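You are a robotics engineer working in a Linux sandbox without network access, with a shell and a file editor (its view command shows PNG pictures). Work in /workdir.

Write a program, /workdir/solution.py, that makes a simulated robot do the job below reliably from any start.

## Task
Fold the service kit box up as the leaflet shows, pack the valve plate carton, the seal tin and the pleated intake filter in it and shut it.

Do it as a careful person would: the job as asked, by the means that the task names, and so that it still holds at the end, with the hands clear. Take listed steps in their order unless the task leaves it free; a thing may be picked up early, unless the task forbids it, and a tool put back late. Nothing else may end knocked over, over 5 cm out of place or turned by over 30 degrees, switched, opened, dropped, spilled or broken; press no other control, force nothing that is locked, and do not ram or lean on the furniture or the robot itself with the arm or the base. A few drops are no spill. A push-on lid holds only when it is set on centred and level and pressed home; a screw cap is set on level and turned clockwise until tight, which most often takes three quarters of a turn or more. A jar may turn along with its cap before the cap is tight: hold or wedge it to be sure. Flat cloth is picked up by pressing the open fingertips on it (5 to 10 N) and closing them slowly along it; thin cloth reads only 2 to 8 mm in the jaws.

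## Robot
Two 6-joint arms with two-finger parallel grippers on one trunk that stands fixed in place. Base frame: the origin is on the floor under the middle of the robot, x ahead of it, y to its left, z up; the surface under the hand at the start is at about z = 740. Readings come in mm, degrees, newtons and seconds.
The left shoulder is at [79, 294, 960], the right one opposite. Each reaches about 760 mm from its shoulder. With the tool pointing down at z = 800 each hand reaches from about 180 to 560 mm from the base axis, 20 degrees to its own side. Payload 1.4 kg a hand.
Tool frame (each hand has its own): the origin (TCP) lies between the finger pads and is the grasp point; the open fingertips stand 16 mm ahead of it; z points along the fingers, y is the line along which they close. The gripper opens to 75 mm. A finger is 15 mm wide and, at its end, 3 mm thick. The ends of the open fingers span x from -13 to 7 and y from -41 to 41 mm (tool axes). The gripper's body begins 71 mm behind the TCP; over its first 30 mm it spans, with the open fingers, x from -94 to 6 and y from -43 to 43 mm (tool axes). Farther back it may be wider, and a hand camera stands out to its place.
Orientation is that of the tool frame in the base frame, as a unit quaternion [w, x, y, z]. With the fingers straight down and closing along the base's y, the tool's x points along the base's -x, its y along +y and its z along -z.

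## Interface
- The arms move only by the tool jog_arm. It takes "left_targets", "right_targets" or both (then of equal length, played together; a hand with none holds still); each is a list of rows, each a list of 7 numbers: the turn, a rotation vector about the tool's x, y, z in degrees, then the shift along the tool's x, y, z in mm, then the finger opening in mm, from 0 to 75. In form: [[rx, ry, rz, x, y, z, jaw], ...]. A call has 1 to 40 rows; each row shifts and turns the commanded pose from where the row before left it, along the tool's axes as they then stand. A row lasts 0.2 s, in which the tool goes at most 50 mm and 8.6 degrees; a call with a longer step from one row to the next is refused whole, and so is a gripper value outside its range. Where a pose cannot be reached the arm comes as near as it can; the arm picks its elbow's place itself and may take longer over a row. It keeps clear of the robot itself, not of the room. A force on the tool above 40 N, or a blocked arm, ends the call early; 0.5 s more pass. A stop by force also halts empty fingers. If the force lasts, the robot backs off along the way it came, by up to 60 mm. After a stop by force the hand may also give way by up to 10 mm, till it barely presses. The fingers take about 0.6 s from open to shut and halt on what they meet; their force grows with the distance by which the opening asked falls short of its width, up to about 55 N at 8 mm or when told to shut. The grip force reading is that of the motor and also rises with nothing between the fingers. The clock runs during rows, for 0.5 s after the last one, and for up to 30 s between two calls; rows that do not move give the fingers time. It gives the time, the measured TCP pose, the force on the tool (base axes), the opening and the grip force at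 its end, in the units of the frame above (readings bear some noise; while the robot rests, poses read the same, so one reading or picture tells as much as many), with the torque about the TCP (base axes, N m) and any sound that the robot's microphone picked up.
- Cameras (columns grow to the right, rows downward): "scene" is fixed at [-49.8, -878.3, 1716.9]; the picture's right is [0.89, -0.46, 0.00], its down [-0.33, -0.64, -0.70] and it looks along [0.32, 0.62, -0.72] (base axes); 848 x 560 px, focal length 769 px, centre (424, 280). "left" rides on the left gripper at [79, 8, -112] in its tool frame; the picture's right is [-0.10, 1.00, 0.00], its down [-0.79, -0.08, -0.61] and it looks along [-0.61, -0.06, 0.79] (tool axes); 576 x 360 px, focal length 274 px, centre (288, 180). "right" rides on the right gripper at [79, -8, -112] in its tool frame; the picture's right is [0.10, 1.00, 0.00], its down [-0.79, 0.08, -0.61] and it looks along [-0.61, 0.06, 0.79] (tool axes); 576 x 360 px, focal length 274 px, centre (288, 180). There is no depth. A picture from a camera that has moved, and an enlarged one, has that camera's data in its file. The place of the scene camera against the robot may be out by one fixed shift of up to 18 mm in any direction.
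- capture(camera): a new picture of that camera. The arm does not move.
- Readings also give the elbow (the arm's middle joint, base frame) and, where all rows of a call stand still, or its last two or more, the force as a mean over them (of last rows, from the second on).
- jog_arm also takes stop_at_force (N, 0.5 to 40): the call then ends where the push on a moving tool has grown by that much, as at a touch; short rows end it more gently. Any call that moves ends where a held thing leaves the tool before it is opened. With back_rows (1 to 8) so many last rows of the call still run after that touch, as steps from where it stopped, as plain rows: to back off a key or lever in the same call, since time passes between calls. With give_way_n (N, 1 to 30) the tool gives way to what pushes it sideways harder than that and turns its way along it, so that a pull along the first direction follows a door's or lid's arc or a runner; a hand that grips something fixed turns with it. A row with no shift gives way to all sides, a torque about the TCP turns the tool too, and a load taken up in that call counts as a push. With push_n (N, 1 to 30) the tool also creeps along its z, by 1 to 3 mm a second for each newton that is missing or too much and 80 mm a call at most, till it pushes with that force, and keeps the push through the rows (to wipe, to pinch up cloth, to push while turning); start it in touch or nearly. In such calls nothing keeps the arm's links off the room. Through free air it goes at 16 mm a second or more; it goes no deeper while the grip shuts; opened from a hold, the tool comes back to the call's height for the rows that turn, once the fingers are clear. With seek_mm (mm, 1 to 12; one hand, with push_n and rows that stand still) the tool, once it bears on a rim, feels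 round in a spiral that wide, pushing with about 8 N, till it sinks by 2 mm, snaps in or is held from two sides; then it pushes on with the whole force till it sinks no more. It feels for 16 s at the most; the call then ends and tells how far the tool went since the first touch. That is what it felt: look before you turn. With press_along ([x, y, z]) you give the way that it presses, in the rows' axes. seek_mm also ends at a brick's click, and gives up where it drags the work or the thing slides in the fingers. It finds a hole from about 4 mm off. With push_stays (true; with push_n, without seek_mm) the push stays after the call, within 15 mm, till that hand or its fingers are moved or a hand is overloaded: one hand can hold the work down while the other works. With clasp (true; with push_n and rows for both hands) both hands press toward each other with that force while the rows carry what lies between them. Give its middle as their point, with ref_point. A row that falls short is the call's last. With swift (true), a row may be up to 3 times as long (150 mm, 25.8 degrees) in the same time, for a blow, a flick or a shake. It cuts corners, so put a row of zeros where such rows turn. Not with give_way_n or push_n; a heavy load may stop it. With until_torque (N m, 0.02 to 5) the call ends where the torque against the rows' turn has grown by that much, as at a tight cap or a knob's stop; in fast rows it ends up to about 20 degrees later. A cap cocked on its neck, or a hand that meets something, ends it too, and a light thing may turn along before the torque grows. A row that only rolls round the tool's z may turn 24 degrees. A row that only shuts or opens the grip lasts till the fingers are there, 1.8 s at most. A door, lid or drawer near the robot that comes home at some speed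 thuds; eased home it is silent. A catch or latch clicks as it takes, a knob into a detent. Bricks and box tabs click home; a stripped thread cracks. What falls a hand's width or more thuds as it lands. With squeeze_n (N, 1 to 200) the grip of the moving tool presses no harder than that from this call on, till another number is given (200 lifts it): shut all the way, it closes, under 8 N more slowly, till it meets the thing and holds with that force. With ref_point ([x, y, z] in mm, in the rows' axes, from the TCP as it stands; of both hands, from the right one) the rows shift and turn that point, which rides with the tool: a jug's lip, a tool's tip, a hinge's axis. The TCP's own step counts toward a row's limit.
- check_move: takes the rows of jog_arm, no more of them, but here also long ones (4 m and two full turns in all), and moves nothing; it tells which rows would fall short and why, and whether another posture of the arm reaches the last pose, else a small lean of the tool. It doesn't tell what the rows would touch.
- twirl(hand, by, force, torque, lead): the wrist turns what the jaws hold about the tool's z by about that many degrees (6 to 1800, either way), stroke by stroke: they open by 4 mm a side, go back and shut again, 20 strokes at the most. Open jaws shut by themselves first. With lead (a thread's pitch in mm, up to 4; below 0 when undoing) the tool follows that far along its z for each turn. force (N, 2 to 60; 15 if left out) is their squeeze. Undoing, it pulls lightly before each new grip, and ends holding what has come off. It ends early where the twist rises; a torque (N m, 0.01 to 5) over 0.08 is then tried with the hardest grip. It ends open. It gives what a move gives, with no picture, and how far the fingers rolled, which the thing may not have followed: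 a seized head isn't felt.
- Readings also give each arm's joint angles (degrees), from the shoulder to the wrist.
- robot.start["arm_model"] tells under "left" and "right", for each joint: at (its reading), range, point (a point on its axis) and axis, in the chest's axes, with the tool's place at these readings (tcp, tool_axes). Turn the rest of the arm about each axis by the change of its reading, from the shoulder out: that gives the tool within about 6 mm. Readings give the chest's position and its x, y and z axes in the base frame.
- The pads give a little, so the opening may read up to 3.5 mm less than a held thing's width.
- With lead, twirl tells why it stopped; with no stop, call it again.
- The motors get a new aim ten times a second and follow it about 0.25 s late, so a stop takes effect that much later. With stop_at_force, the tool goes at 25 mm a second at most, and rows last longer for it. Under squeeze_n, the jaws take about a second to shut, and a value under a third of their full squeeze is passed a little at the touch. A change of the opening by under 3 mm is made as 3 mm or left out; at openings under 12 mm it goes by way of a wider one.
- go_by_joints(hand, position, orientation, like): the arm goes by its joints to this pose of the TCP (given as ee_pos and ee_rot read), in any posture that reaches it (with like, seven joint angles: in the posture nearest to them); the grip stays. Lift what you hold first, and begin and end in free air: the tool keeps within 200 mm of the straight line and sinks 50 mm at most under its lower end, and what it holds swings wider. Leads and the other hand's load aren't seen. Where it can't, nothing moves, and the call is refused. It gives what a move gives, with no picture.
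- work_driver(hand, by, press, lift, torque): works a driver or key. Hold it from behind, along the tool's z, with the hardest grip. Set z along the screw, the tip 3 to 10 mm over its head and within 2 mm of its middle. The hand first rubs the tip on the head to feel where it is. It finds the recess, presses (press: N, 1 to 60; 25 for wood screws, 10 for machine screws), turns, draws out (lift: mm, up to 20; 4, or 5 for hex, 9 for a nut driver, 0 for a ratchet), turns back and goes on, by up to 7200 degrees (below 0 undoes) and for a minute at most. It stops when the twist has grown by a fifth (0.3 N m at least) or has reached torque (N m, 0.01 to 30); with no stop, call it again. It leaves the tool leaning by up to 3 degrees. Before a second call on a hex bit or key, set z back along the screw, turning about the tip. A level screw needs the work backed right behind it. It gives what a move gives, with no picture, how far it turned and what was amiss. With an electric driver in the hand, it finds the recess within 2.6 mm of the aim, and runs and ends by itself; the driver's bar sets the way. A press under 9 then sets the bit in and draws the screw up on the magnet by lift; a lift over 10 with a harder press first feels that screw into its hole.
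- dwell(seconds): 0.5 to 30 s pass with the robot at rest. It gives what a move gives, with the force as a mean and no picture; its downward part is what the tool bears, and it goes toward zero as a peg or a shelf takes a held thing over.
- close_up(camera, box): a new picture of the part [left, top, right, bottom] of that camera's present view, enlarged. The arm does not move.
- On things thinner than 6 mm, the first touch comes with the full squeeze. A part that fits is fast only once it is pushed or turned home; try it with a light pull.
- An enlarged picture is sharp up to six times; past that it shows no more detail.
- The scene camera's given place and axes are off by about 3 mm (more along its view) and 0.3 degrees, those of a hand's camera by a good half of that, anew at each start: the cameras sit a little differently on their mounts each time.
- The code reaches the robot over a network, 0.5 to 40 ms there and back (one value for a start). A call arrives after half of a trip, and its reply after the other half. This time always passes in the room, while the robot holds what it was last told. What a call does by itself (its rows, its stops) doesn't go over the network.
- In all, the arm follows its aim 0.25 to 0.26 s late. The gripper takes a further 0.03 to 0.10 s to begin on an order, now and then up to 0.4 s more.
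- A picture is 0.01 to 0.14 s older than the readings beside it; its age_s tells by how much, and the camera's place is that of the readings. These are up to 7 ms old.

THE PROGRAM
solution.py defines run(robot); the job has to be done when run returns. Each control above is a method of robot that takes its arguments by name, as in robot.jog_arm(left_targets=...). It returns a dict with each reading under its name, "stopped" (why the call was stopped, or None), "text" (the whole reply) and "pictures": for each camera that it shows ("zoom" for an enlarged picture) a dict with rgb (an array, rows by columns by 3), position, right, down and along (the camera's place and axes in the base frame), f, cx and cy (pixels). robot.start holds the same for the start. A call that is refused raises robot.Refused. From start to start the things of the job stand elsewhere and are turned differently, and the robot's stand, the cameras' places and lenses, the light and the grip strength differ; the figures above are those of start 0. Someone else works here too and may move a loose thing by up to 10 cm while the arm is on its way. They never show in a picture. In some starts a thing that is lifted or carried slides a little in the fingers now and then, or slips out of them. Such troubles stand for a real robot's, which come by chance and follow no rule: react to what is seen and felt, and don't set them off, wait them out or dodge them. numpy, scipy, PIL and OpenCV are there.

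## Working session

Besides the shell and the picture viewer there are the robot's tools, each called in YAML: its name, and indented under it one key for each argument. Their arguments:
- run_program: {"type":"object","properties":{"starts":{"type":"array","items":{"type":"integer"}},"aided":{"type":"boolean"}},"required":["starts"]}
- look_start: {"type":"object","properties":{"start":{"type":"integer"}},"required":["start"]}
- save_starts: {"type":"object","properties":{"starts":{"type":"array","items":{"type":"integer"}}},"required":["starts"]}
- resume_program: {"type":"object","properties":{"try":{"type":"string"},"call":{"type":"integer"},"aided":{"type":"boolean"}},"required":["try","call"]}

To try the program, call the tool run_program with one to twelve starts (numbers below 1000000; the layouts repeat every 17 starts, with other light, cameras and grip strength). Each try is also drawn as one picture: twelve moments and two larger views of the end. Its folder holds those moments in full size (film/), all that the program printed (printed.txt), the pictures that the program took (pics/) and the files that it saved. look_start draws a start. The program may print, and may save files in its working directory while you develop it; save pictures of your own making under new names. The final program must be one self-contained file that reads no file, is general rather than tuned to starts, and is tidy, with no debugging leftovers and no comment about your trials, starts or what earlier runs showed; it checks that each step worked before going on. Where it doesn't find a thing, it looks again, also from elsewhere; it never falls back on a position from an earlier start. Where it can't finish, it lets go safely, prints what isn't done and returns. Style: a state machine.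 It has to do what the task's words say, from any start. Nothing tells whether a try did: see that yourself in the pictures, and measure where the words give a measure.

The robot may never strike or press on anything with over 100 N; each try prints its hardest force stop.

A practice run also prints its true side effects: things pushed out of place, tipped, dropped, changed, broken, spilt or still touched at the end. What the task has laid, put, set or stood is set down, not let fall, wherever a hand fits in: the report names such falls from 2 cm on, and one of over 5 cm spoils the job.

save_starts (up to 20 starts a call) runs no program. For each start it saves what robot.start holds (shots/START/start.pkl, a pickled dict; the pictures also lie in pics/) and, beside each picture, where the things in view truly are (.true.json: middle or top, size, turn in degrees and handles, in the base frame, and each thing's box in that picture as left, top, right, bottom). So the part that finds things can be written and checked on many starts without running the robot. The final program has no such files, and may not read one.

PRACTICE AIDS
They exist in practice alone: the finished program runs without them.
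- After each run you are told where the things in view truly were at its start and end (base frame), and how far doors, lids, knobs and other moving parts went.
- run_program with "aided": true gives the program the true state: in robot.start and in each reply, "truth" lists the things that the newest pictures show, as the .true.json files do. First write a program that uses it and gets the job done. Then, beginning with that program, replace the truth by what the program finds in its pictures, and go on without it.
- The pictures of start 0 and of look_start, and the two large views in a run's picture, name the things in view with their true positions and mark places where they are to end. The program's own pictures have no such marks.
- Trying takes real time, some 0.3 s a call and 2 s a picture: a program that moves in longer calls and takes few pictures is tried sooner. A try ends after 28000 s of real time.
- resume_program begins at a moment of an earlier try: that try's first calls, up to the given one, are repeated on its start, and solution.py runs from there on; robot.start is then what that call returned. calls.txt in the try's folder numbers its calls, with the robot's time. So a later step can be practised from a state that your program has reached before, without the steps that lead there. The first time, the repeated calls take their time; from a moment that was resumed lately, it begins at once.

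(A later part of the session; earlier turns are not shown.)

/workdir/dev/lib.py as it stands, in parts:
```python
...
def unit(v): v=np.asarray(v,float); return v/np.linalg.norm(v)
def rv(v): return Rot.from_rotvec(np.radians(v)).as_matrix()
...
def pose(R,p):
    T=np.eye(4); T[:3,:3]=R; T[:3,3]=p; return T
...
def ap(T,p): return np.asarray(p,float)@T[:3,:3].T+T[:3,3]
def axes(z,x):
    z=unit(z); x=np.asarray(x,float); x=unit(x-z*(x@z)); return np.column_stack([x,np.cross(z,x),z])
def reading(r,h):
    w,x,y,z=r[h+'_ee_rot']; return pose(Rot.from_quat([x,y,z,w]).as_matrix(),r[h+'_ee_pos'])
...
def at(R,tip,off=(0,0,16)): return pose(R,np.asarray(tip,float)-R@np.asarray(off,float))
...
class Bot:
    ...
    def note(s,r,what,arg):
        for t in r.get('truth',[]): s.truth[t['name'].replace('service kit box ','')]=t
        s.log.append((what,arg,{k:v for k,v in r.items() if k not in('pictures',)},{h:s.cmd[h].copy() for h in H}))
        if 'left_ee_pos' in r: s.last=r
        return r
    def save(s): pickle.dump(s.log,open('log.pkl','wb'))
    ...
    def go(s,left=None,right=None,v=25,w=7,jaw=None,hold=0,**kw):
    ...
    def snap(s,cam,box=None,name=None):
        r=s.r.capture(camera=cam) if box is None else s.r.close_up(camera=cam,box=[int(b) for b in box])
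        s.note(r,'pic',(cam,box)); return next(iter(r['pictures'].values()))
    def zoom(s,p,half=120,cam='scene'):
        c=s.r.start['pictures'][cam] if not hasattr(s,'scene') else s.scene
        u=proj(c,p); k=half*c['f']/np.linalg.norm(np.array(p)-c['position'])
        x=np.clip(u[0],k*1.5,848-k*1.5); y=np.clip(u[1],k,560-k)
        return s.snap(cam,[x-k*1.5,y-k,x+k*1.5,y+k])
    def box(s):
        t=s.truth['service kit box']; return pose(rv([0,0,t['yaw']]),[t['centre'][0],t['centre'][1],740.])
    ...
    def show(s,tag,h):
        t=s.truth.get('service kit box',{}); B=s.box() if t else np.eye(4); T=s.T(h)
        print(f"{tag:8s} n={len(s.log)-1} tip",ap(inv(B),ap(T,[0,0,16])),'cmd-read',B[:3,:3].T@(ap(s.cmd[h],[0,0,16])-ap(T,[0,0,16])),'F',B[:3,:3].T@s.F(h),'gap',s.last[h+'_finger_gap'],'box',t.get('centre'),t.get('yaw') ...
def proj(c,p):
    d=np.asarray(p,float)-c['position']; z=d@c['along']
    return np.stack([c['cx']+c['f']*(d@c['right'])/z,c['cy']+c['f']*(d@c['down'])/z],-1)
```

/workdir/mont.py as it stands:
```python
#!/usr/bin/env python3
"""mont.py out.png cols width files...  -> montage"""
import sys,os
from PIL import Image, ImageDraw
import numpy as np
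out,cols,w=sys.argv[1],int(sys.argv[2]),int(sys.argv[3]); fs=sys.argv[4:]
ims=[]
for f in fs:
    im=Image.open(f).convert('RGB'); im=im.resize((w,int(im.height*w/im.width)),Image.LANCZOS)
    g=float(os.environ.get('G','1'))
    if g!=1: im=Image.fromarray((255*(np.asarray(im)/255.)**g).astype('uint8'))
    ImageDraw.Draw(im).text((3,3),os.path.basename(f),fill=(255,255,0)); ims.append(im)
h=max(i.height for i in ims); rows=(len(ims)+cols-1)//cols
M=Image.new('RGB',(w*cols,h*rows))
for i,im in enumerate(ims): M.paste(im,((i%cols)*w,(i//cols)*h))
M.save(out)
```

run_program:
  starts: [12,1]
  aided: true

```text
start 12: the program ran to its end; ended at 27 s after 23 calls; force stops 0; side effects: none; picture: runs/004_start12/film.png
truly, at the start (base frame, mm): service kit box middle [389.0, 83.0, 741.0], turned 180.0 degrees; valve plate carton middle [466.0, -392.0, 749.0], turned -173.0 degrees; service kit box inside top [389.0, 81.0, 743.0], turned 180.0 degrees; seal tin middle [345.0, 322.0, 750.0], turned 12.0 degrees; pleated intake filter middle [435.0, 335.0, 751.0], turned 116.0 degrees; service kit box right lid wing middle [288.0, -106.0, 741.0], turned to 0.0 degrees (shut 90.0, open 0.0); service kit box wall top middle [390.0, 206.0, 741.0], turned to -0.0 degrees (shut 90.0, open 0.0); service kit box inner wall middle [390.0, 233.0, 741.0], turned to 0.0 degrees (shut 90.0, open 0.0); service kit box front wall middle [390.0, 178.0, 741.0], turned to -0.0 degrees (shut 90.0, open 0.0); service kit box right front ear middle [279.0, 181.0, 741.0], turned to -0.0 degrees (shut 90.0, open 0.0); service kit box lid middle [389.0, -104.0, 741.0], turned to -0.0 degrees (shut 90.0, open 0.0); service kit box right back ear middle [279.0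, -12.0, 741.0], turned to 0.0 degrees (shut 90.0, open 0.0); service kit box back wall middle [389.0, -13.0, 741.0], turned to -0.0 degrees (shut 90.0, open 0.0); service kit box lid flap middle [388.0, -190.0, 741.0], turned to 0.0 degrees (shut 90.0, open 0.0); service kit box right side middle [279.0, 83.0, 741.0], turned to 0.0 degrees (shut 90.0, open 0.0); service kit box left front ear middle [500.0, 180.0, 741.0], turned to -0.0 degrees (shut 90.0, open 0.0)
truly, at the end (base frame, mm): service kit box middle [389.0, 83.0, 741.0], turned 180.0 degrees; valve plate carton middle [466.0, -392.0, 749.0], turned -173.0 degrees; service kit box inside top [389.0, 81.0, 743.0], turned 180.0 degrees; seal tin middle [345.0, 322.0, 750.0], turned 12.0 degrees; pleated intake filter middle [435.0, 335.0, 751.0], turned 116.0 degrees; service kit box inner wall middle [390.0, 233.0, 741.0], turned to 0.0 degrees (shut 90.0, open 0.0); service kit box wall top middle [390.0, 206.0, 741.0], turned to -0.0 degrees (shut 90.0, open 0.0); service kit box right front ear middle [279.0, 181.0, 741.0], turned to -0.0 degrees (shut 90.0, open 0.0); service kit box lid flap middle [388.0, -190.0, 741.0], turned to 0.0 degrees (shut 90.0, open 0.0); service kit box front wall middle [390.0, 178.0, 741.0], turned to -0.0 degrees (shut 90.0, open 0.0); service kit box right lid wing middle [288.0, -106.0, 741.0], turned to 0.0 degrees (shut 90.0, open 0.0); service kit box left front ear middle [500.0, 180.0, 741.0], turned to -0.0 degrees (shut 90.0, open 0.0); service kit box lid middle [389.0, -104.0, 741.0], turned to -0.0 degrees (shut 90.0, open 0.0); service kit box right side middle [279.0, 83.0, 741.0], turned to 0.0 degrees (shut 90.0, open 0.0); service kit box left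 lid wing middle [489.0, -107.0, 741.0], turned to 0.0 degrees (shut 90.0, open 0.0); service kit box left side middle [500.0, 82.0, 741.0], turned to 0.0 degrees (shut 90.0, open 0.0)
truly, parts that move: service kit box right lid wing turns from 90 (shut) to 0 (open) degrees: 0 at the start, 0 to 0 on the way, 0 at the end; service kit box wall top turns from 90 (shut) to 0 (open) degrees: -0 at the start, -0 to -0 on the way, -0 at the end; service kit box inner wall turns from 90 (shut) to 0 (open) degrees: 0 at the start, 0 to 0 on the way, 0 at the end; service kit box front wall turns from 90 (shut) to 0 (open) degrees: -0 at the start, -0 to -0 on the way, -0 at the end; service kit box right front ear turns from 90 (shut) to 0 (open) degrees: -0 at the start, -0 to -0 on the way, -0 at the end; service kit box lid turns from 90 (shut) to 0 (open) degrees: -0 at the start, -0 to -0 on the way, -0 at the end; service kit box right back ear turns from 90 (shut) to 0 (open) degrees: 0 at the start, 0 to 0 on the way, 0 at the end; service kit box back wall turns from 90 (shut) to 0 (open) degrees: -0 at the start, -0 to -0 on the way, -0 at the end
v        n=6 tip [ 65.3 -62.  185.3] cmd-read [-5.3  2.  -1.3] F [ 6.5 -2.7 -2.8] gap 74.9 box [389.0, 83.0, 741.0] 180.0 0 
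v        n=8 tip [ 67.8 -62.7 111.8] cmd-read [-7.8  2.7 -7.8] F [-0.3  0.2  2.6] gap 74.9 box [389.0, 83.0, 741.0] 180.0 0 
v        n=10 tip [  3.  -74.7 104.1] cmd-read [-3.   1.8  1.6] F [-2.5  1.1  0.7] gap 74.9 box [389.0, 83.0, 741.0] 180.0 0 
v        n=12 tip [  3.1 -80.5  98.2] cmd-read [-3.1  0.5  5.8] F [-7.4  3.3 -1.4] gap 74.9 box [389.0, 83.0, 741.0] 180.0 0 
v        n=15 tip [ 57.9  55.8 187.1] cmd-read [ 2.1  4.2 -3.1] F [ 7.1  6.9 -3.4] gap 74.9 box [389.0, 83.0, 741.0] 180.0 0 
v        n=17 tip [ 66.9  63.3 114.3] cmd-read [ -6.9  -3.3 -10.3] F [-1.8 -0.7  1.5] gap 74.9 box [389.0, 83.0, 741.0] 180.0 0 
v        n=19 tip [ 7.4 76.9 92.8] cmd-read [-7.4 -4.1 12.9] F [-7.6 -4.3 -1.6] gap 74.9 box [389.0, 83.0, 741.0] 180.0 0 
v        n=21 tip [ 4.2 80.9 94.3] cmd-read [-4.2 -0.9  9.7] F [-8.5 -8.8  0.1] gap 74.9 box [389.0, 83.0, 741.0] 180.0 0 
42.31847023963928

start 1: the program ran to its end; ended at 27 s after 23 calls; force stops 0; side effects: none; picture: runs/004_start1/film.png
truly, at the start (base frame, mm): service kit box middle [353.0, -59.0, 741.0], turned 165.0 degrees; valve plate carton middle [449.0, -418.0, 749.0], turned 100.0 degrees; service kit box inside top [353.0, -61.0, 743.0], turned 165.0 degrees; seal tin middle [325.0, 203.0, 750.0], turned -12.0 degrees; pleated intake filter middle [482.0, 158.0, 751.0], turned -19.0 degrees; service kit box back wall middle [328.0, -152.0, 741.0], turned to -0.0 degrees (shut 90.0, open 0.0); service kit box lid middle [304.0, -239.0, 741.0], turned to -0.0 degrees (shut 90.0, open 0.0); service kit box left back ear middle [435.0, -180.0, 741.0], turned to 0.0 degrees (shut 90.0, open 0.0); service kit box left lid wing middle [400.0, -268.0, 741.0], turned to 0.0 degrees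 (shut 90.0, open 0.0); service kit box left side middle [460.0, -88.0, 741.0], turned to 0.0 degrees (shut 90.0, open 0.0); service kit box right back ear middle [221.0, -123.0, 741.0], turned to 0.0 degrees (shut 90.0, open 0.0); service kit box right lid wing middle [207.0, -216.0, 741.0], turned to 0.0 degrees (shut 90.0, open 0.0); service kit box lid flap middle [282.0, -322.0, 741.0], turned to 0.0 degrees (shut 90.0, open 0.0); service kit box right front ear middle [272.0, 63.0, 741.0], turned to -0.0 degrees (shut 90.0, open 0.0); service kit box right side middle [246.0, -31.0, 741.0], turned to 0.0 degrees (shut 90.0, open 0.0); service kit box front wall middle [378.0, 33.0, 741.0], turned to -0.0 degrees (shut 90.0, open 0.0)
truly, at the end (base frame, mm): service kit box middle [353.0, -59.0, 741.0], turned 165.0 degrees; valve plate carton middle [449.0, -418.0, 749.0], turned 100.0 degrees; service kit box inside top [353.0, -61.0, 743.0], turned 165.0 degrees; seal tin middle [325.0, 203.0, 750.0], turned -12.0 degrees; pleated intake filter middle [482.0, 158.0, 751.0], turned -19.0 degrees; service kit box lid flap middle [282.0, -322.0, 741.0], turned to 0.0 degrees (shut 90.0, open 0.0); service kit box lid middle [304.0, -239.0, 741.0], turned to -0.0 degrees (shut 90.0, open 0.0); service kit box left lid wing middle [400.0, -268.0, 741.0], turned to 0.0 degrees (shut 90.0, open 0.0); service kit box right lid wing middle [207.0, -216.0, 741.0], turned to 0.0 degrees (shut 90.0, open 0.0); service kit box back wall middle [328.0, -152.0, 741.0], turned to -0.0 degrees (shut 90.0, open 0.0); service kit box left back ear middle [435.0, -180.0, 741.0], turned to 0.0 degrees (shut 90.0, open 0.0); service kit box right back ear middle [221.0, -123.0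, 741.0], turned to 0.0 degrees (shut 90.0, open 0.0); service kit box inner wall middle [392.0, 85.0, 741.0], turned to 0.0 degrees (shut 90.0, open 0.0); service kit box right front ear middle [272.0, 63.0, 741.0], turned to -0.0 degrees (shut 90.0, open 0.0); service kit box left side middle [460.0, -88.0, 741.0], turned to 0.0 degrees (shut 90.0, open 0.0); service kit box wall top middle [385.0, 59.0, 741.0], turned to -0.0 degrees (shut 90.0, open 0.0)
truly, parts that move: service kit box back wall turns from 90 (shut) to 0 (open) degrees: -0 at the start, -0 to -0 on the way, -0 at the end; service kit box lid turns from 90 (shut) to 0 (open) degrees: -0 at the start, -0 to -0 on the way, -0 at the end; service kit box left back ear turns from 90 (shut) to 0 (open) degrees: 0 at the start, 0 to 0 on the way, 0 at the end; service kit box left lid wing turns from 90 (shut) to 0 (open) degrees: 0 at the start, 0 to 0 on the way, 0 at the end; service kit box left side turns from 90 (shut) to 0 (open) degrees: 0 at the start, 0 to 0 on the way, 0 at the end; service kit box right back ear turns from 90 (shut) to 0 (open) degrees: 0 at the start, 0 to 0 on the way, 0 at the end; service kit box right lid wing turns from 90 (shut) to 0 (open) degrees: 0 at the start, 0 to 0 on the way, 0 at the end; service kit box lid flap turns from 90 (shut) to 0 (open) degrees: 0 at the start, 0 to 0 on the way, 0 at the end
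v        n=6 tip [ 71.  -42.3 184.6] cmd-read [ 2.5 -0.1 -0.6] F [ 5.5 -4.5 -2.7] gap 75.0 box [353.0, -59.0, 741.0] 165.0 0 
v        n=8 tip [ 79.7 -47.3 109.3] cmd-read [-6.2  4.8 -5.3] F [0.1 0.2 2.1] gap 75.0 box [353.0, -59.0, 741.0] 165.0 0 
v        n=10 tip [ 25.3 -72.9  94.9] cmd-read [-6.4  2.6 10.8] F [-7.7  2.3 -1.4] gap 75.0 box [353.0, -59.0, 741.0] 165.0 0 
v        n=12 tip [ 25.3 -77.7  95.2] cmd-read [-4.6  0.4  8.8] F [-8.9  5.4 -0.4] gap 75.0 box [353.0, -59.0, 741.0] 165.0 0 
v        n=15 tip [ 44.2  73.2 183.8] cmd-read [-1.8  0.3  0.2] F [ 3.8  4.5 -1.8] gap 75.0 box [353.0, -59.0, 741.0] 165.0 0 
v        n=17 tip [ 47.   75.4 110.7] cmd-read [-4.6 -1.9 -6.7] F [ 0.3 -0.3  1.8] gap 75.0 box [353.0, -59.0, 741.0] 165.0 0 
v        n=19 tip [-14.8  74.2  98.2] cmd-read [-4.  -3.8  7.5] F [-5.6 -3.3 -2.1] gap 75.0 box [353.0, -59.0, 741.0] 165.0 0 
v        n=21 tip [-15.   78.4  99.5] cmd-read [-5.7 -1.2  4.5] F [-4.9 -5.2 -0.8] gap 75.0 box [353.0, -59.0, 741.0] 165.0 0 
44.9943790435791
```

```bash
cd /workdir; ls runs; ls runs/004*/pics
```

```text
002_start16
003_start14
004_start1
004_start12
runs/004_start1/pics:
000_left.json
000_left.png
000_right.json
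000_right.png
000_scene.json
000_scene.png
002_scene.json
002_scene.png
003_zoom.json
003_zoom.png
004_zoom.json
004_zoom.png
005_zoom.json
005_zoom.png
007_left.json
007_left.png
009_left.json
009_left.png
012_left.json
012_left.png
014_left.json
014_left.png
018_right.json
018_right.png
020_right.json
020_right.png
023_right.json
023_right.png
025_right.json
025_right.png

runs/004_start12/pics:
000_left.json
000_left.png
000_right.json
000_right.png
000_scene.json
000_scene.png
002_scene.json
002_scene.png
003_zoom.json
003_zoom.png
004_zoom.json
004_zoom.png
005_zoom.json
005_zoom.png
007_left.json
007_left.png
009_left.json
009_left.png
012_left.json
012_left.png
014_left.json
014_left.png
018_right.json
018_right.png
020_right.json
020_right.png
023_right.json
023_right.png
025_right.json
025_right.png
```

```bash
cd /workdir/dev; cat > off.py <<'EOF'
from lib import *
import json,cv2,glob
from PIL import Image
def load(f):
    c={k:(np.array(v) if isinstance(v,list) else v) for k,v in json.load(open(f.replace('.png','.json'))).items()}
    c['rgb']=np.array(Image.open(f).convert('RGB')); return c
def rect(c,B,x0,x1,y0,y1,k=3,z=3):
    # picture: columns = box y, rows = box x
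    Y,X=np.meshgrid(np.arange(y0,y1,1/k),np.arange(x0,x1,1/k))
    u=proj(c,ap(B,np.stack([X,Y,X*0+z],-1))).astype('f4')
    return cv2.remap(c['rgb'],u[...,0]-.5,u[...,1]-.5,cv2.INTER_CUBIC)
def grid(im,x0,x1,y0,y1,k,st=10):
    im=im.copy(); o=im.copy()
    for y in range(y0,y1,st): cv2.line(o,(int((y-y0)*k),0),(int((y-y0)*k),im.shape[0]),(0,0,255) if y%50 else (255,0,0),1)
    for x in range(x0,x1,st): cv2.line(o,(0,int((x-x0)*k)),(im.shape[1],int((x-x0)*k)),(0,0,255) if x%50 else (255,0,0),1)
    im=cv2.addWeighted(im,.75,o,.25,0)
    for y in range(y0,y1,st):
        if y%50==0: cv2.putText(im,str(y),(int((y-y0)*k),12),0,.45,(255,255,255))
    for x in range(x0,x1,st):
        if x%50==0: cv2.putText(im,str(x),(0,int((x-x0)*k)),0,.45,(255,255,255))
    return im
EOF
cat > t1.py <<'EOF'
from off import *
B=pose(rv([0,0,180]),[389,83,740])
ims=[rect(load(f'../runs/004_start12/pics/00{i}_zoom.png'),B,-150,150,-190,310,3.6) for i in (3,4,5)]
im=ims[1].copy()
n=im.shape[1]
im[:,:int(n*.36)]=ims[0][:,:int(n*.36)]; im[:,int(n*.64):]=ims[2][:,int(n*.64):]
im=(255*(im/255.)**.7).astype('u1')
Image.fromarray(grid(im,-150,150,-190,310,3.6)).save('../v/a.png')
EOF
python3 t1.py; cd ..; P=runs/004_start12/pics; G=0.7 ./mont.py v/b.png 4 460 $P/0*[0-9]_left.png $P/01*_right.png $P/02*_right.png
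```

```text
(no output)
```

View /workdir/v/a.png

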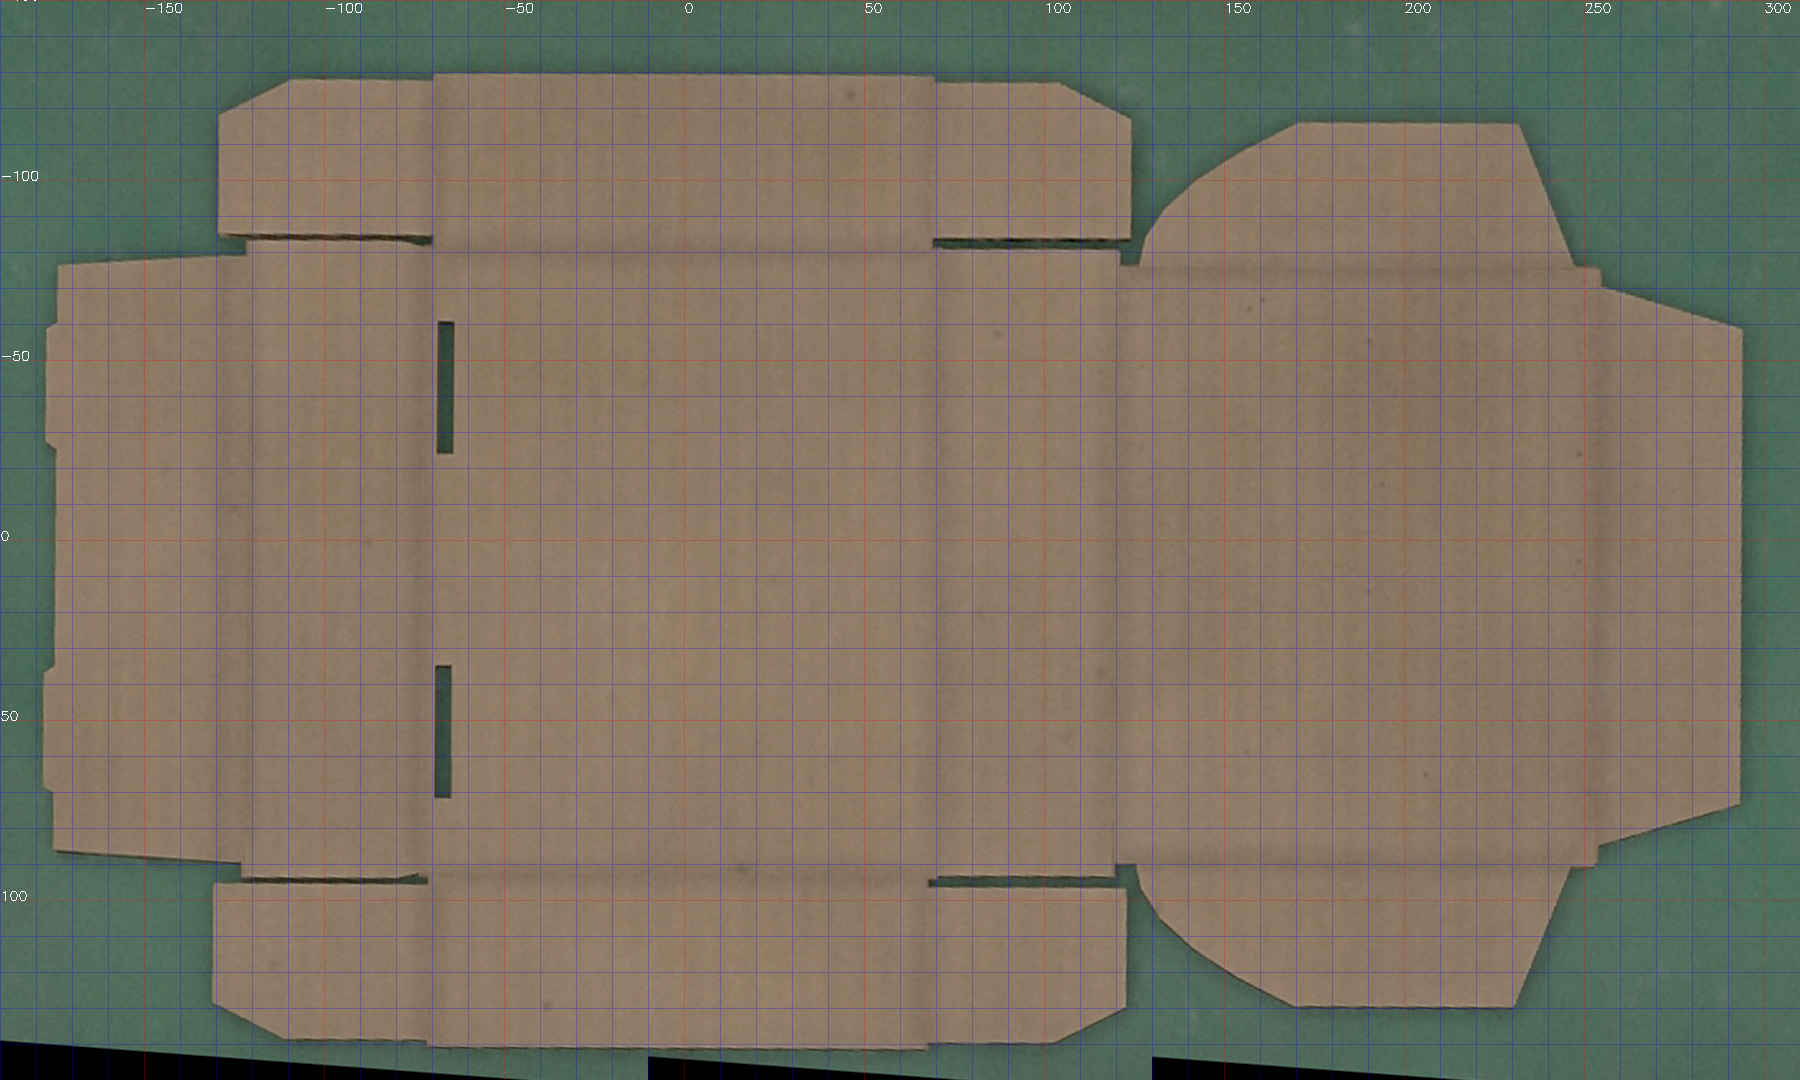

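View /workdir/v/b.png

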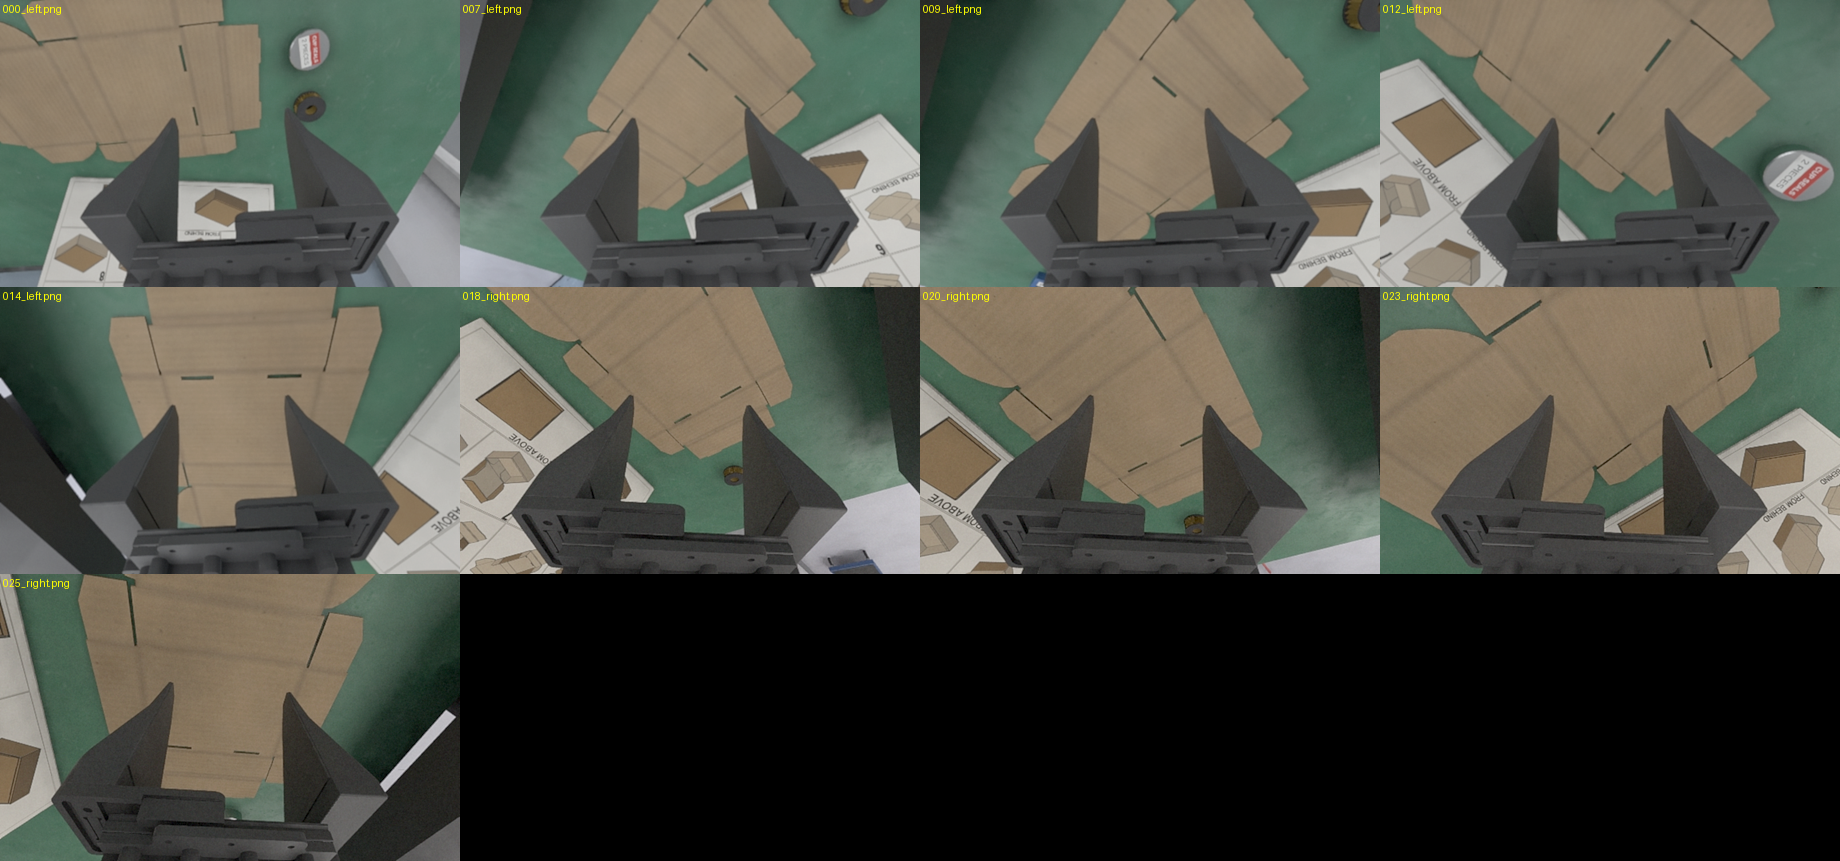

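```bash
cd /workdir
cat > solution.py <<'EOF'
import sys; sys.path.insert(0,'/workdir/dev')
from lib import *
def run(robot):
    b=Bot(robot); B=b.box(); R=B[:3,:3]
    def P(p,z,x): return at(axes(R@np.array(z,float),R@np.array(x,float)),ap(B,p))
    zr,xr=[0,-.35,-1],[0,1,0]
    zl,xl=[-.45,.3,-1],[0.3,-1,0]
    b.go(left=P([160,0,60],zl,xl),right=P([0,150,60],zr,xr),jaw={'left':0,'right':60},v=40)
    b.snap('scene'); b.snap('left');b.snap('right')
    b.go(right=P([0,150,-5],zr,xr),v=10); b.show('R',"right")
    b.go(right=P([0,150,-25],zr,xr),v=10); b.show('R',"right")
    b.go(left=P([160,0,10],zl,xl),v=10); b.show('L',"left")
    for z in (0,-8,-16):
        b.go(left=P([160,0,z],zl,xl),v=4); b.show('dn',"left")
    b.zoom(ap(B,[135,0,15]),60); b.snap('left')
    for x in (145,135,127,120):
        b.go(left=P([x,0,-12],zl,xl),v=4); b.show('in',"left")
    b.zoom(ap(B,[135,0,15]),60); b.snap('left')
    for x,z in ((120,0),(120,10),(118,20),(112,28),(104,30),(95,30),(85,30)):
        b.go(left=P([x,0,z],zl,xl),v=4); b.show('up',"left")
        if z in(10,28): b.zoom(ap(B,[135,0,15]),60)
    b.zoom(ap(B,[100,0,15]),90)
    b.go(left=P([150,0,30],zl,xl),v=10); b.show('back',"left")
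    b.note(robot.dwell(seconds=5),'dwell',5); b.show('wait',"left")
    b.zoom(ap(B,[100,0,15]),90)
    b.save()
EOF
```

```text
(no output)
```

run_program:
  starts: [1]
  aided: true

```text
start 1: the program ran to its end; ended at 30 s after 31 calls; force stops 0; side effects: kit box lid is still touched; picture: runs/005_start1/film.png
truly, at the start (base frame, mm): service kit box middle [353.0, -59.0, 741.0], turned 165.0 degrees; valve plate carton middle [449.0, -418.0, 749.0], turned 100.0 degrees; service kit box inside top [353.0, -61.0, 743.0], turned 165.0 degrees; seal tin middle [325.0, 203.0, 750.0], turned -12.0 degrees; pleated intake filter middle [482.0, 158.0, 751.0], turned -19.0 degrees; service kit box back wall middle [328.0, -152.0, 741.0], turned to -0.0 degrees (shut 90.0, open 0.0); service kit box lid middle [304.0, -239.0, 741.0], turned to -0.0 degrees (shut 90.0, open 0.0); service kit box left back ear middle [435.0, -180.0, 741.0], turned to 0.0 degrees (shut 90.0, open 0.0); service kit box left lid wing middle [400.0, -268.0, 741.0], turned to 0.0 degrees (shut 90.0, open 0.0); service kit box left side middle [460.0, -88.0, 741.0], turned to 0.0 degrees (shut 90.0, open 0.0); service kit box right back ear middle [221.0, -123.0, 741.0], turned to 0.0 degrees (shut 90.0, open 0.0); service kit box right lid wing middle [207.0, -216.0, 741.0], turned to 0.0 degrees (shut 90.0, open 0.0); service kit box lid flap middle [282.0, -322.0, 741.0], turned to 0.0 degrees (shut 90.0, open 0.0); service kit box right front ear middle [272.0, 63.0, 741.0], turned to -0.0 degrees (shut 90.0, open 0.0); service kit box right side middle [246.0, -31.0, 741.0], turned to 0.0 degrees (shut 90.0, open 0.0); service kit box front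 wall middle [378.0, 33.0, 741.0], turned to -0.0 degrees (shut 90.0, open 0.0)
truly, at the end (base frame, mm): service kit box middle [353.0, -59.0, 742.0], turned 165.0 degrees; valve plate carton middle [449.0, -418.0, 749.0], turned 100.0 degrees; service kit box inside top [353.0, -61.0, 743.0], turned 165.0 degrees; seal tin middle [325.0, 203.0, 750.0], turned -12.0 degrees; pleated intake filter middle [482.0, 158.0, 751.0], turned -19.0 degrees; service kit box lid middle [304.0, -239.0, 741.0], turned to 0.0 degrees (shut 90.0, open 0.0); service kit box back wall middle [328.0, -152.0, 741.0], turned to -0.0 degrees (shut 90.0, open 0.0); service kit box left lid wing middle [400.0, -268.0, 741.0], turned to 0.0 degrees (shut 90.0, open 0.0); service kit box right lid wing middle [207.0, -216.0, 741.0], turned to 0.0 degrees (shut 90.0, open 0.0); service kit box lid flap middle [282.0, -322.0, 741.0], turned to 0.0 degrees (shut 90.0, open 0.0); service kit box left back ear middle [435.0, -180.0, 741.0], turned to 0.0 degrees (shut 90.0, open 0.0); service kit box right side middle [246.0, -31.0, 742.0], turned to -0.0 degrees (shut 90.0, open 0.0); service kit box right back ear middle [222.0, -123.0, 742.0], turned to 0.0 degrees (shut 90.0, open 0.0); service kit box right front ear middle [272.0, 63.0, 742.0], turned to -0.0 degrees (shut 90.0, open 0.0); service kit box left side middle [460.0, -88.0, 741.0], turned to 0.0 degrees (shut 90.0, open 0.0); service kit box front wall middle [378.0, 33.0, 742.0], turned to -0.0 degrees (shut 90.0, open 0.0)
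truly, parts that move: service kit box back wall turns from 90 (shut) to 0 (open) degrees: -0 at the start, -0 to -0 on the way, -0 at the end; service kit box lid turns from 90 (shut) to 0 (open) degrees: -0 at the start, -0 to -0 on the way, 0 at the end; service kit box left back ear turns from 90 (shut) to 0 (open) degrees: 0 at the start, 0 to 0 on the way, 0 at the end; service kit box left lid wing turns from 90 (shut) to 0 (open) degrees: 0 at the start, 0 to 0 on the way, 0 at the end; service kit box left side turns from 90 (shut) to 0 (open) degrees: 0 at the start, 0 to 0 on the way, 0 at the end; service kit box right back ear turns from 90 (shut) to 0 (open) degrees: 0 at the start, 0 to 0 on the way, 0 at the end; service kit box right lid wing turns from 90 (shut) to 0 (open) degrees: 0 at the start, 0 to 0 on the way, 0 at the end; service kit box lid flap turns from 90 (shut) to 0 (open) degrees: 0 at the start, 0 to 0 on the way, 0 at the end
R        n=5 tip [ -3.1 144.7  28.1] cmd-read [  3.1   5.3 -33.1] F [-0.5 -1.4  2.9] gap 60.0 box [353.0, -59.0, 741.0] 165.0 0 
R        n=6 tip [ -3.2 144.6   7.7] cmd-read [  3.2   5.4 -32.7] F [-0.2 -1.3  2.5] gap 60.0 box [353.0, -59.0, 741.0] 165.0 0 
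L        n=7 tip [152.4 -18.8  68.8] cmd-read [  7.6  18.8 -58.8] F [-2.  -0.7  4.6] gap 0.0 box [353.0, -59.0, 741.0] 165.0 0 
dn       n=8 tip [151.2 -18.   67.9] cmd-read [  8.8  18.  -67.9] F [-1.2 -0.6  3.7] gap 0.0 box [353.0, -59.0, 741.0] 165.0 0 
dn       n=9 tip [151.1 -17.9  67.9] cmd-read [  8.9  17.9 -75.9] F [-1.2 -0.1  3.9] gap 0.0 box [353.0, -59.0, 741.0] 165.0 0 
dn       n=10 tip [151.1 -17.9  67.9] cmd-read [  8.9  17.9 -83.9] F [-0.6 -1.   3.6] gap 0.0 box [353.0, -59.0, 741.0] 165.0 0 
in       n=13 tip [141.4 -26.4  66.2] cmd-read [  3.6  26.4 -78.2] F [ 3.3 -2.5  2.8] gap 0.0 box [353.0, -59.0, 741.0] 165.0 0 
in       n=14 tip [133.7 -31.3  64.3] cmd-read [  1.3  31.3 -76.3] F [ 1.6 -1.8  1.9] gap 0.0 box [353.0, -59.0, 741.0] 165.0 0 
in       n=15 tip [128.1 -35.7  62.5] cmd-read [ -1.1  35.7 -74.5] F [ 4.3 -2.2  2. ] gap 0.0 box [353.0, -59.0, 741.0] 165.0 0 
in       n=16 tip [123.1 -39.4  61.2] cmd-read [ -3.1  39.4 -73.2] F [ 4.8 -3.1  0.1] gap 0.0 box [353.0, -59.0, 741.0] 165.0 0 
up       n=19 tip [120.1 -37.7  64.4] cmd-read [ -0.1  37.7 -64.4] F [ 2.9 -0.5 -1.4] gap 0.0 box [353.0, -59.0, 741.0] 165.0 0 
up       n=20 tip [119.6 -39.6  70.6] cmd-read [  0.4  39.6 -60.6] F [ 2.1  1.  -4.2] gap 0.0 box [353.0, -59.0, 741.0] 165.0 0 
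up       n=22 tip [116.2 -39.5  79.3] cmd-read [  1.8  39.5 -59.3] F [ 0.7  0.6 -4.4] gap 0.0 box [353.0, -59.0, 741.0] 165.0 0 
up       n=23 tip [109.3 -43.2  87. ] cmd-read [  2.7  43.2 -59. ] F [ 1.2 -0.4 -4. ] gap 0.0 box [353.0, -59.0, 741.0] 165.0 0 
up       n=25 tip [102.1 -44.5  90.3] cmd-read [  1.9  44.5 -60.3] F [ 2.1  0.8 -3.4] gap 0.0 box [353.0, -59.0, 741.0] 165.0 0 
up       n=26 tip [ 93.6 -47.9  92.8] cmd-read [  1.4  47.9 -62.8] F [ 4.7 -2.2 -1.8] gap 0.0 box [353.0, -59.0, 741.0] 165.0 0 
up       n=27 tip [ 84.  -51.4  96.2] cmd-read [  1.   51.4 -66.2] F [ 5.6 -4.4 -0.3] gap 0.0 box [353.0, -59.0, 741.0] 165.0 0 
back     n=29 tip [137.6 -20.2 101.6] cmd-read [ 12.4  20.2 -71.6] F [-5.   4.6 -1.7] gap 0.0 box [353.0, -59.0, 741.0] 165.0 0 
wait     n=30 tip [138.3 -21.4 101.4] cmd-read [ 11.7  21.4 -71.4] F [-3.6  4.3  0. ] gap 0.0 box [353.0, -59.0, 742.0] 165.0 0
```

```bash
cd /workdir; python3 -c "
import pickle,sys
sys.path.insert(0,'dev')
from lib import *
L=pickle.load(open('runs/005_start1/log.pkl','rb'))
for i in (1,5,7):
    r=L[i][2]; print('\n'.join(l for l in r['text'].split('\n') if 'force' not in l and 'chest' not in l and 'torque' not in l)); print(L[i][3]['left'][:3,3],L[i][3]['right'][:3,3])
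"; P=runs/005_start1/pics; G=0.7 ./mont.py v/b.png 2 700 $P/002_scene.png runs/005_start1/film/11*
```

```text
clock: 2.9
left_ee_pos: [207.0, 7.4, 859.1]
left_ee_rot: [0.185, 0.557, 0.81, -0.009]
left_finger_gap: 0.0
left_joint angles: [69.2, 11.2, 0.0, 121.2, 29.1, 101.1, -1.7]
left_elbow: [85.1, 232.7, 1219.1]
left hand out of reach, approached as far as the arm can: row 11 (row 11: the arm would meet the robot's body; short by 4.0 mm and 2.0 degrees)
right_ee_pos: [316.9, -203.2, 842.3]
right_ee_rot: [0.091, -0.479, 0.869, 0.08]
right_finger_gap: 60.0
right_joint angles: [19.7, 8.2, 0.0, 127.7, 35.1, 79.3, -37.2]
right_elbow: [114.0, -281.1, 1220.9]
left joints allow a turn about the tool's z of: [120.0, -120.0]
right joints allow a turn about the tool's z of: [170.0, -80.0]
[193.4 -11.9 814.1] [ 312.8 -209.   815.1]
clock: 4.9
left_ee_pos: [207.8, 5.8, 859.7]
left_ee_rot: [0.189, 0.558, 0.808, -0.011]
left_finger_gap: 0.0
left_joint angles: [69.2, 11.2, 0.0, 121.3, 28.7, 101.2, -2.0]
left_elbow: [85.1, 232.7, 1219.1]
right_ee_pos: [316.9, -203.4, 783.5]
right_ee_rot: [0.105, -0.486, 0.864, 0.08]
right_finger_gap: 60.0
right_joint angles: [19.6, 16.2, 0.0, 134.9, 18.5, 79.0, -38.1]
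right_elbow: [147.9, -269.1, 1213.1]
right joints allow a turn about the tool's z of: [170.0, -80.0]
[193.4 -11.9 814.1] [ 312.8 -209.   750.1]
clock: 7.4
left_ee_pos: [205.8, 2.5, 823.5]
left_ee_rot: [0.2, 0.56, 0.804, -0.014]
left_finger_gap: 0.0
left_joint angles: [70.0, 15.3, 0.0, 126.0, 18.6, 101.8, -1.8]
left_elbow: [91.0, 216.2, 1214.8]
left hand out of reach, approached as far as the arm can: row 5 (row 5: the arm would meet the robot's body; short by 6.0 mm and 0.0 degrees)
right_ee_pos: [319.2, -202.4, 763.0]
right_ee_rot: [0.108, -0.486, 0.864, 0.079]
right_finger_gap: 60.0
right_joint angles: [19.5, 20.3, 0.0, 135.9, 12.9, 79.0, -38.1]
right_elbow: [164.8, -263.1, 1207.9]
left joints allow a turn about the tool's z of: [20.0, -120.0]
[193.4 -11.9 764.1] [ 312.8 -209.   730.1]
```

View /workdir/v/b.png

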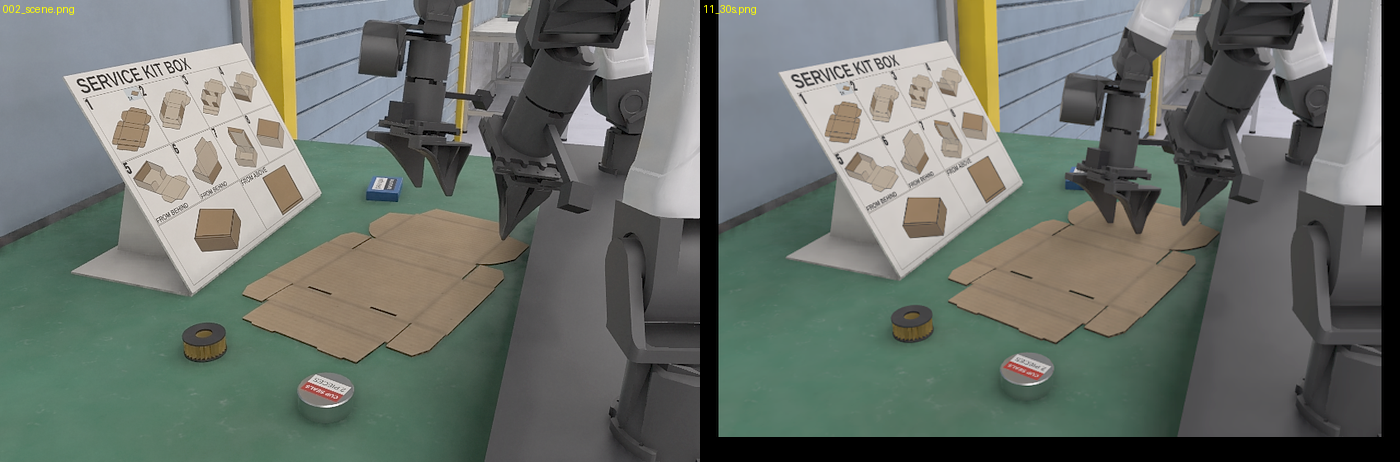

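```bash
cd /workdir/dev; cat > t2.py <<'EOF'
from off import *
np.set_printoptions(precision=2)
for run,st in (('004_start12',12),('004_start1',1)):
    L=pickle.load(open(f'../runs/{run}/log.pkl','rb')); S=pickle.load(open(f'../shots/{st}/start.pkl','rb'))
    for h in H:
        K=Kin(S,h); D=[];TT=[];E=[]
        for what,arg,r,cmd in L:
            if what!='jog' or h+'_targets' not in arg[0]: continue
            if 'out of reach' in r['text']: print('oor')
            q=np.array(r[h+'_joint angles'])[IDX]; F,J,_=K.fk(q,True); T=reading(r,h)
            E.append(np.r_[T[:3,3]-F[:3,3],tov(T[:3,:3]@F[:3,:3].T)])
            qc,_=K.ik(cmd[h],q); qm,_=K.ik(T,q)
            tau=J.T@np.r_[np.array(r[h+'_force'])/1000,r[h+'_torque']]
            D.append(qc-qm); TT.append(tau); print(h,qc-qm,tau)
        print('fk err',np.abs(E).max(0))
EOF
python3 t2.py
```

```text
left [-0.23 -1.01 -1.4   1.42 -0.74 -1.38] [ 0.26  0.85  0.72 -0.26 -0.22  0.12]
left [-0.07  0.89 -0.93 -0.3   0.06 -0.66] [ 0.21  0.97  2.49  1.58 -0.14  0.21]
left [-0.23  0.92  0.32 -2.64  0.02 -0.82] [-0.06 -0.72 -0.55  0.09  0.01  0.07]
left [-0.44 -0.24  0.63 -1.22 -1.26  1.82] [ 0.02 -0.5  -1.02 -0.54 -0.07  0.11]
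left [ 0.52 -1.59  1.02 -1.09  1.2  -1.08] [ 0.05 -0.33 -2.38 -1.92 -0.04 -0.31]
left [-0.07 -1.3  -0.58  0.98  0.21  1.42] [ 0.15  0.68  0.33 -0.46 -0.13 -0.07]
fk err [0.41 0.39 0.4  0.12 0.1  0.11]
right [-0.22  0.59 -0.74  0.57 -0.72 -2.28] [ 0.1   0.48  1.89  1.16 -0.18  0.16]
right [ 0.09  1.95 -2.39  2.75  0.48 -0.26] [ 0.44  1.52  2.68  2.25 -0.14  0.01]
right [-0.14  1.57 -0.54 -1.64  0.57 -0.37] [-0.4  -0.63 -0.66 -0.23  0.09 -0.02]
right [-0.43 -1.6   0.45 -1.52 -1.03  1.94] [-0.83 -0.25 -2.36 -1.73  0.41  0.29]
right [ 0.23 -1.83  1.02 -0.87  1.09 -1.37] [ 0.19 -1.33 -3.22 -2.87 -0.04 -0.26]
right [-0.31 -0.86 -1.22  1.45 -0.3   0.38] [-0.13  0.77  0.53 -0.35  0.07 -0.1 ]
fk err [0.4  0.46 0.36 0.08 0.17 0.12]
left [-0.29  1.15 -1.05 -0.56 -0.95 -1.56] [-0.16  0.55  1.92  1.18  0.02  0.16]
left [ 0.35  1.1  -1.39  1.69  0.42  0.42] [-0.08  1.08  2.24  1.58  0.13 -0.12]
left [ 0.25  0.32  0.37 -2.37  0.52  0.33] [ 0.04 -0.63 -0.3   0.21 -0.12  0.07]
left [-0.5  -1.63  0.94 -1.93 -1.48  1.94] [-0.68 -0.29 -2.32 -1.57  0.39  0.32]
left [ 0.38 -1.99  1.16 -1.17  1.16 -1.87] [ 0.11 -0.87 -2.97 -2.4  -0.06 -0.24]
left [ 0.21  0.08 -1.35  1.84 -0.31  0.67] [-0.19  0.49  1.2   0.53  0.03  0.03]
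fk err [0.52 0.5  0.2  0.11 0.09 0.14]
right [-0.12 -1.64 -0.14  0.51 -0.11 -0.92] [ 0.01  0.61  0.33 -0.43 -0.11  0.11]
right [ 0.06 -0.42  0.39 -0.58  0.77  0.61] [ 0.12  0.65  2.02  1.36 -0.14  0.  ]
right [-0.16  0.04  1.32 -2.84  0.67  0.39] [ 0.15 -0.42 -0.28  0.14 -0.13 -0.  ]
right [-0.53 -1.43  0.82 -1.45 -1.47  1.82] [-0.44 -0.01 -1.81 -1.35  0.31  0.16]
right [ 0.14 -1.5   1.   -1.41  1.09 -2.11] [ 0.   -0.42 -2.21 -1.66 -0.05 -0.18]
right [ 0.01 -0.46 -0.95  1.51 -0.33  1.38] [-0.08  0.79  1.07  0.16 -0.05 -0.04]
fk err [0.48 0.77 0.34 0.13 0.12 0.15]
```

```bash
cd /workdir/dev; cat >> off.py <<'EOF'
def ray(c,u): return unit(c['along']+(u[0]-c['cx'])/c['f']*c['right']+(u[1]-c['cy'])/c['f']*c['down'])
def tri(obs):
    A=np.zeros((3,3));b=np.zeros(3)
    for c,u in obs:
        d=ray(c,u); M=np.eye(3)-np.outer(d,d); A+=M; b+=M@c['position']
    return np.linalg.solve(A,b)
def onz(c,u,z): d=ray(c,u); return c['position']+d*(z-c['position'][2])/d[2]
def sc(s): return load(f'/workdir/shots/{s}/pics/000_scene.png')
EOF
cat > t3.py <<'EOF'
from off import *
print(tri([(sc(0),(210,118)),(sc(8),(235,115)),(sc(15),(77,324)),(sc(13),(164,487))]))
print(tri([(sc(0),(410,472)),(sc(8),(417,487)),(sc(15),(609,461)),(sc(13),(729,380))]))
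print(tri([(sc(0),(410,496)),(sc(6),(353,516))]))
# table-plane maps of all starts
out=[]
for s in range(17):
    c=sc(s); X,Y=np.meshgrid(np.arange(950,0,-3.5),np.arange(750,-750,-3.5),indexing='ij')
    P=np.stack([X,Y,X*0+741],-1); u=proj(c,P).astype('f4'); im=cv2.remap(c['rgb'],u[...,0],u[...,1],1)
    im=(255*(im/255.)**.7).astype('u1')
    for x in range(100,1000,100): cv2.line(im,(0,int((950-x)/3.5)),(im.shape[1],int((950-x)/3.5)),(255,255,0) if x%500 else (255,0,0),1) if x in(200,500,700) else 0
    cv2.line(im,(int(750/3.5),0),(int(750/3.5),300),(255,255,0),1)
    cv2.putText(im,str(s),(5,20),0,.7,(255,255,255),2); out.append(im)
out+=[out[0]*0]*3
Image.fromarray(np.vstack([np.hstack(out[i:i+4]) for i in range(0,20,4)])).save('../v/a.png')
EOF
python3 t3.py
```

```text
[159.4 438.6 861.4]
[ 154.  -434.   874.6]
[ 165.6 -429.6  798.6]
```

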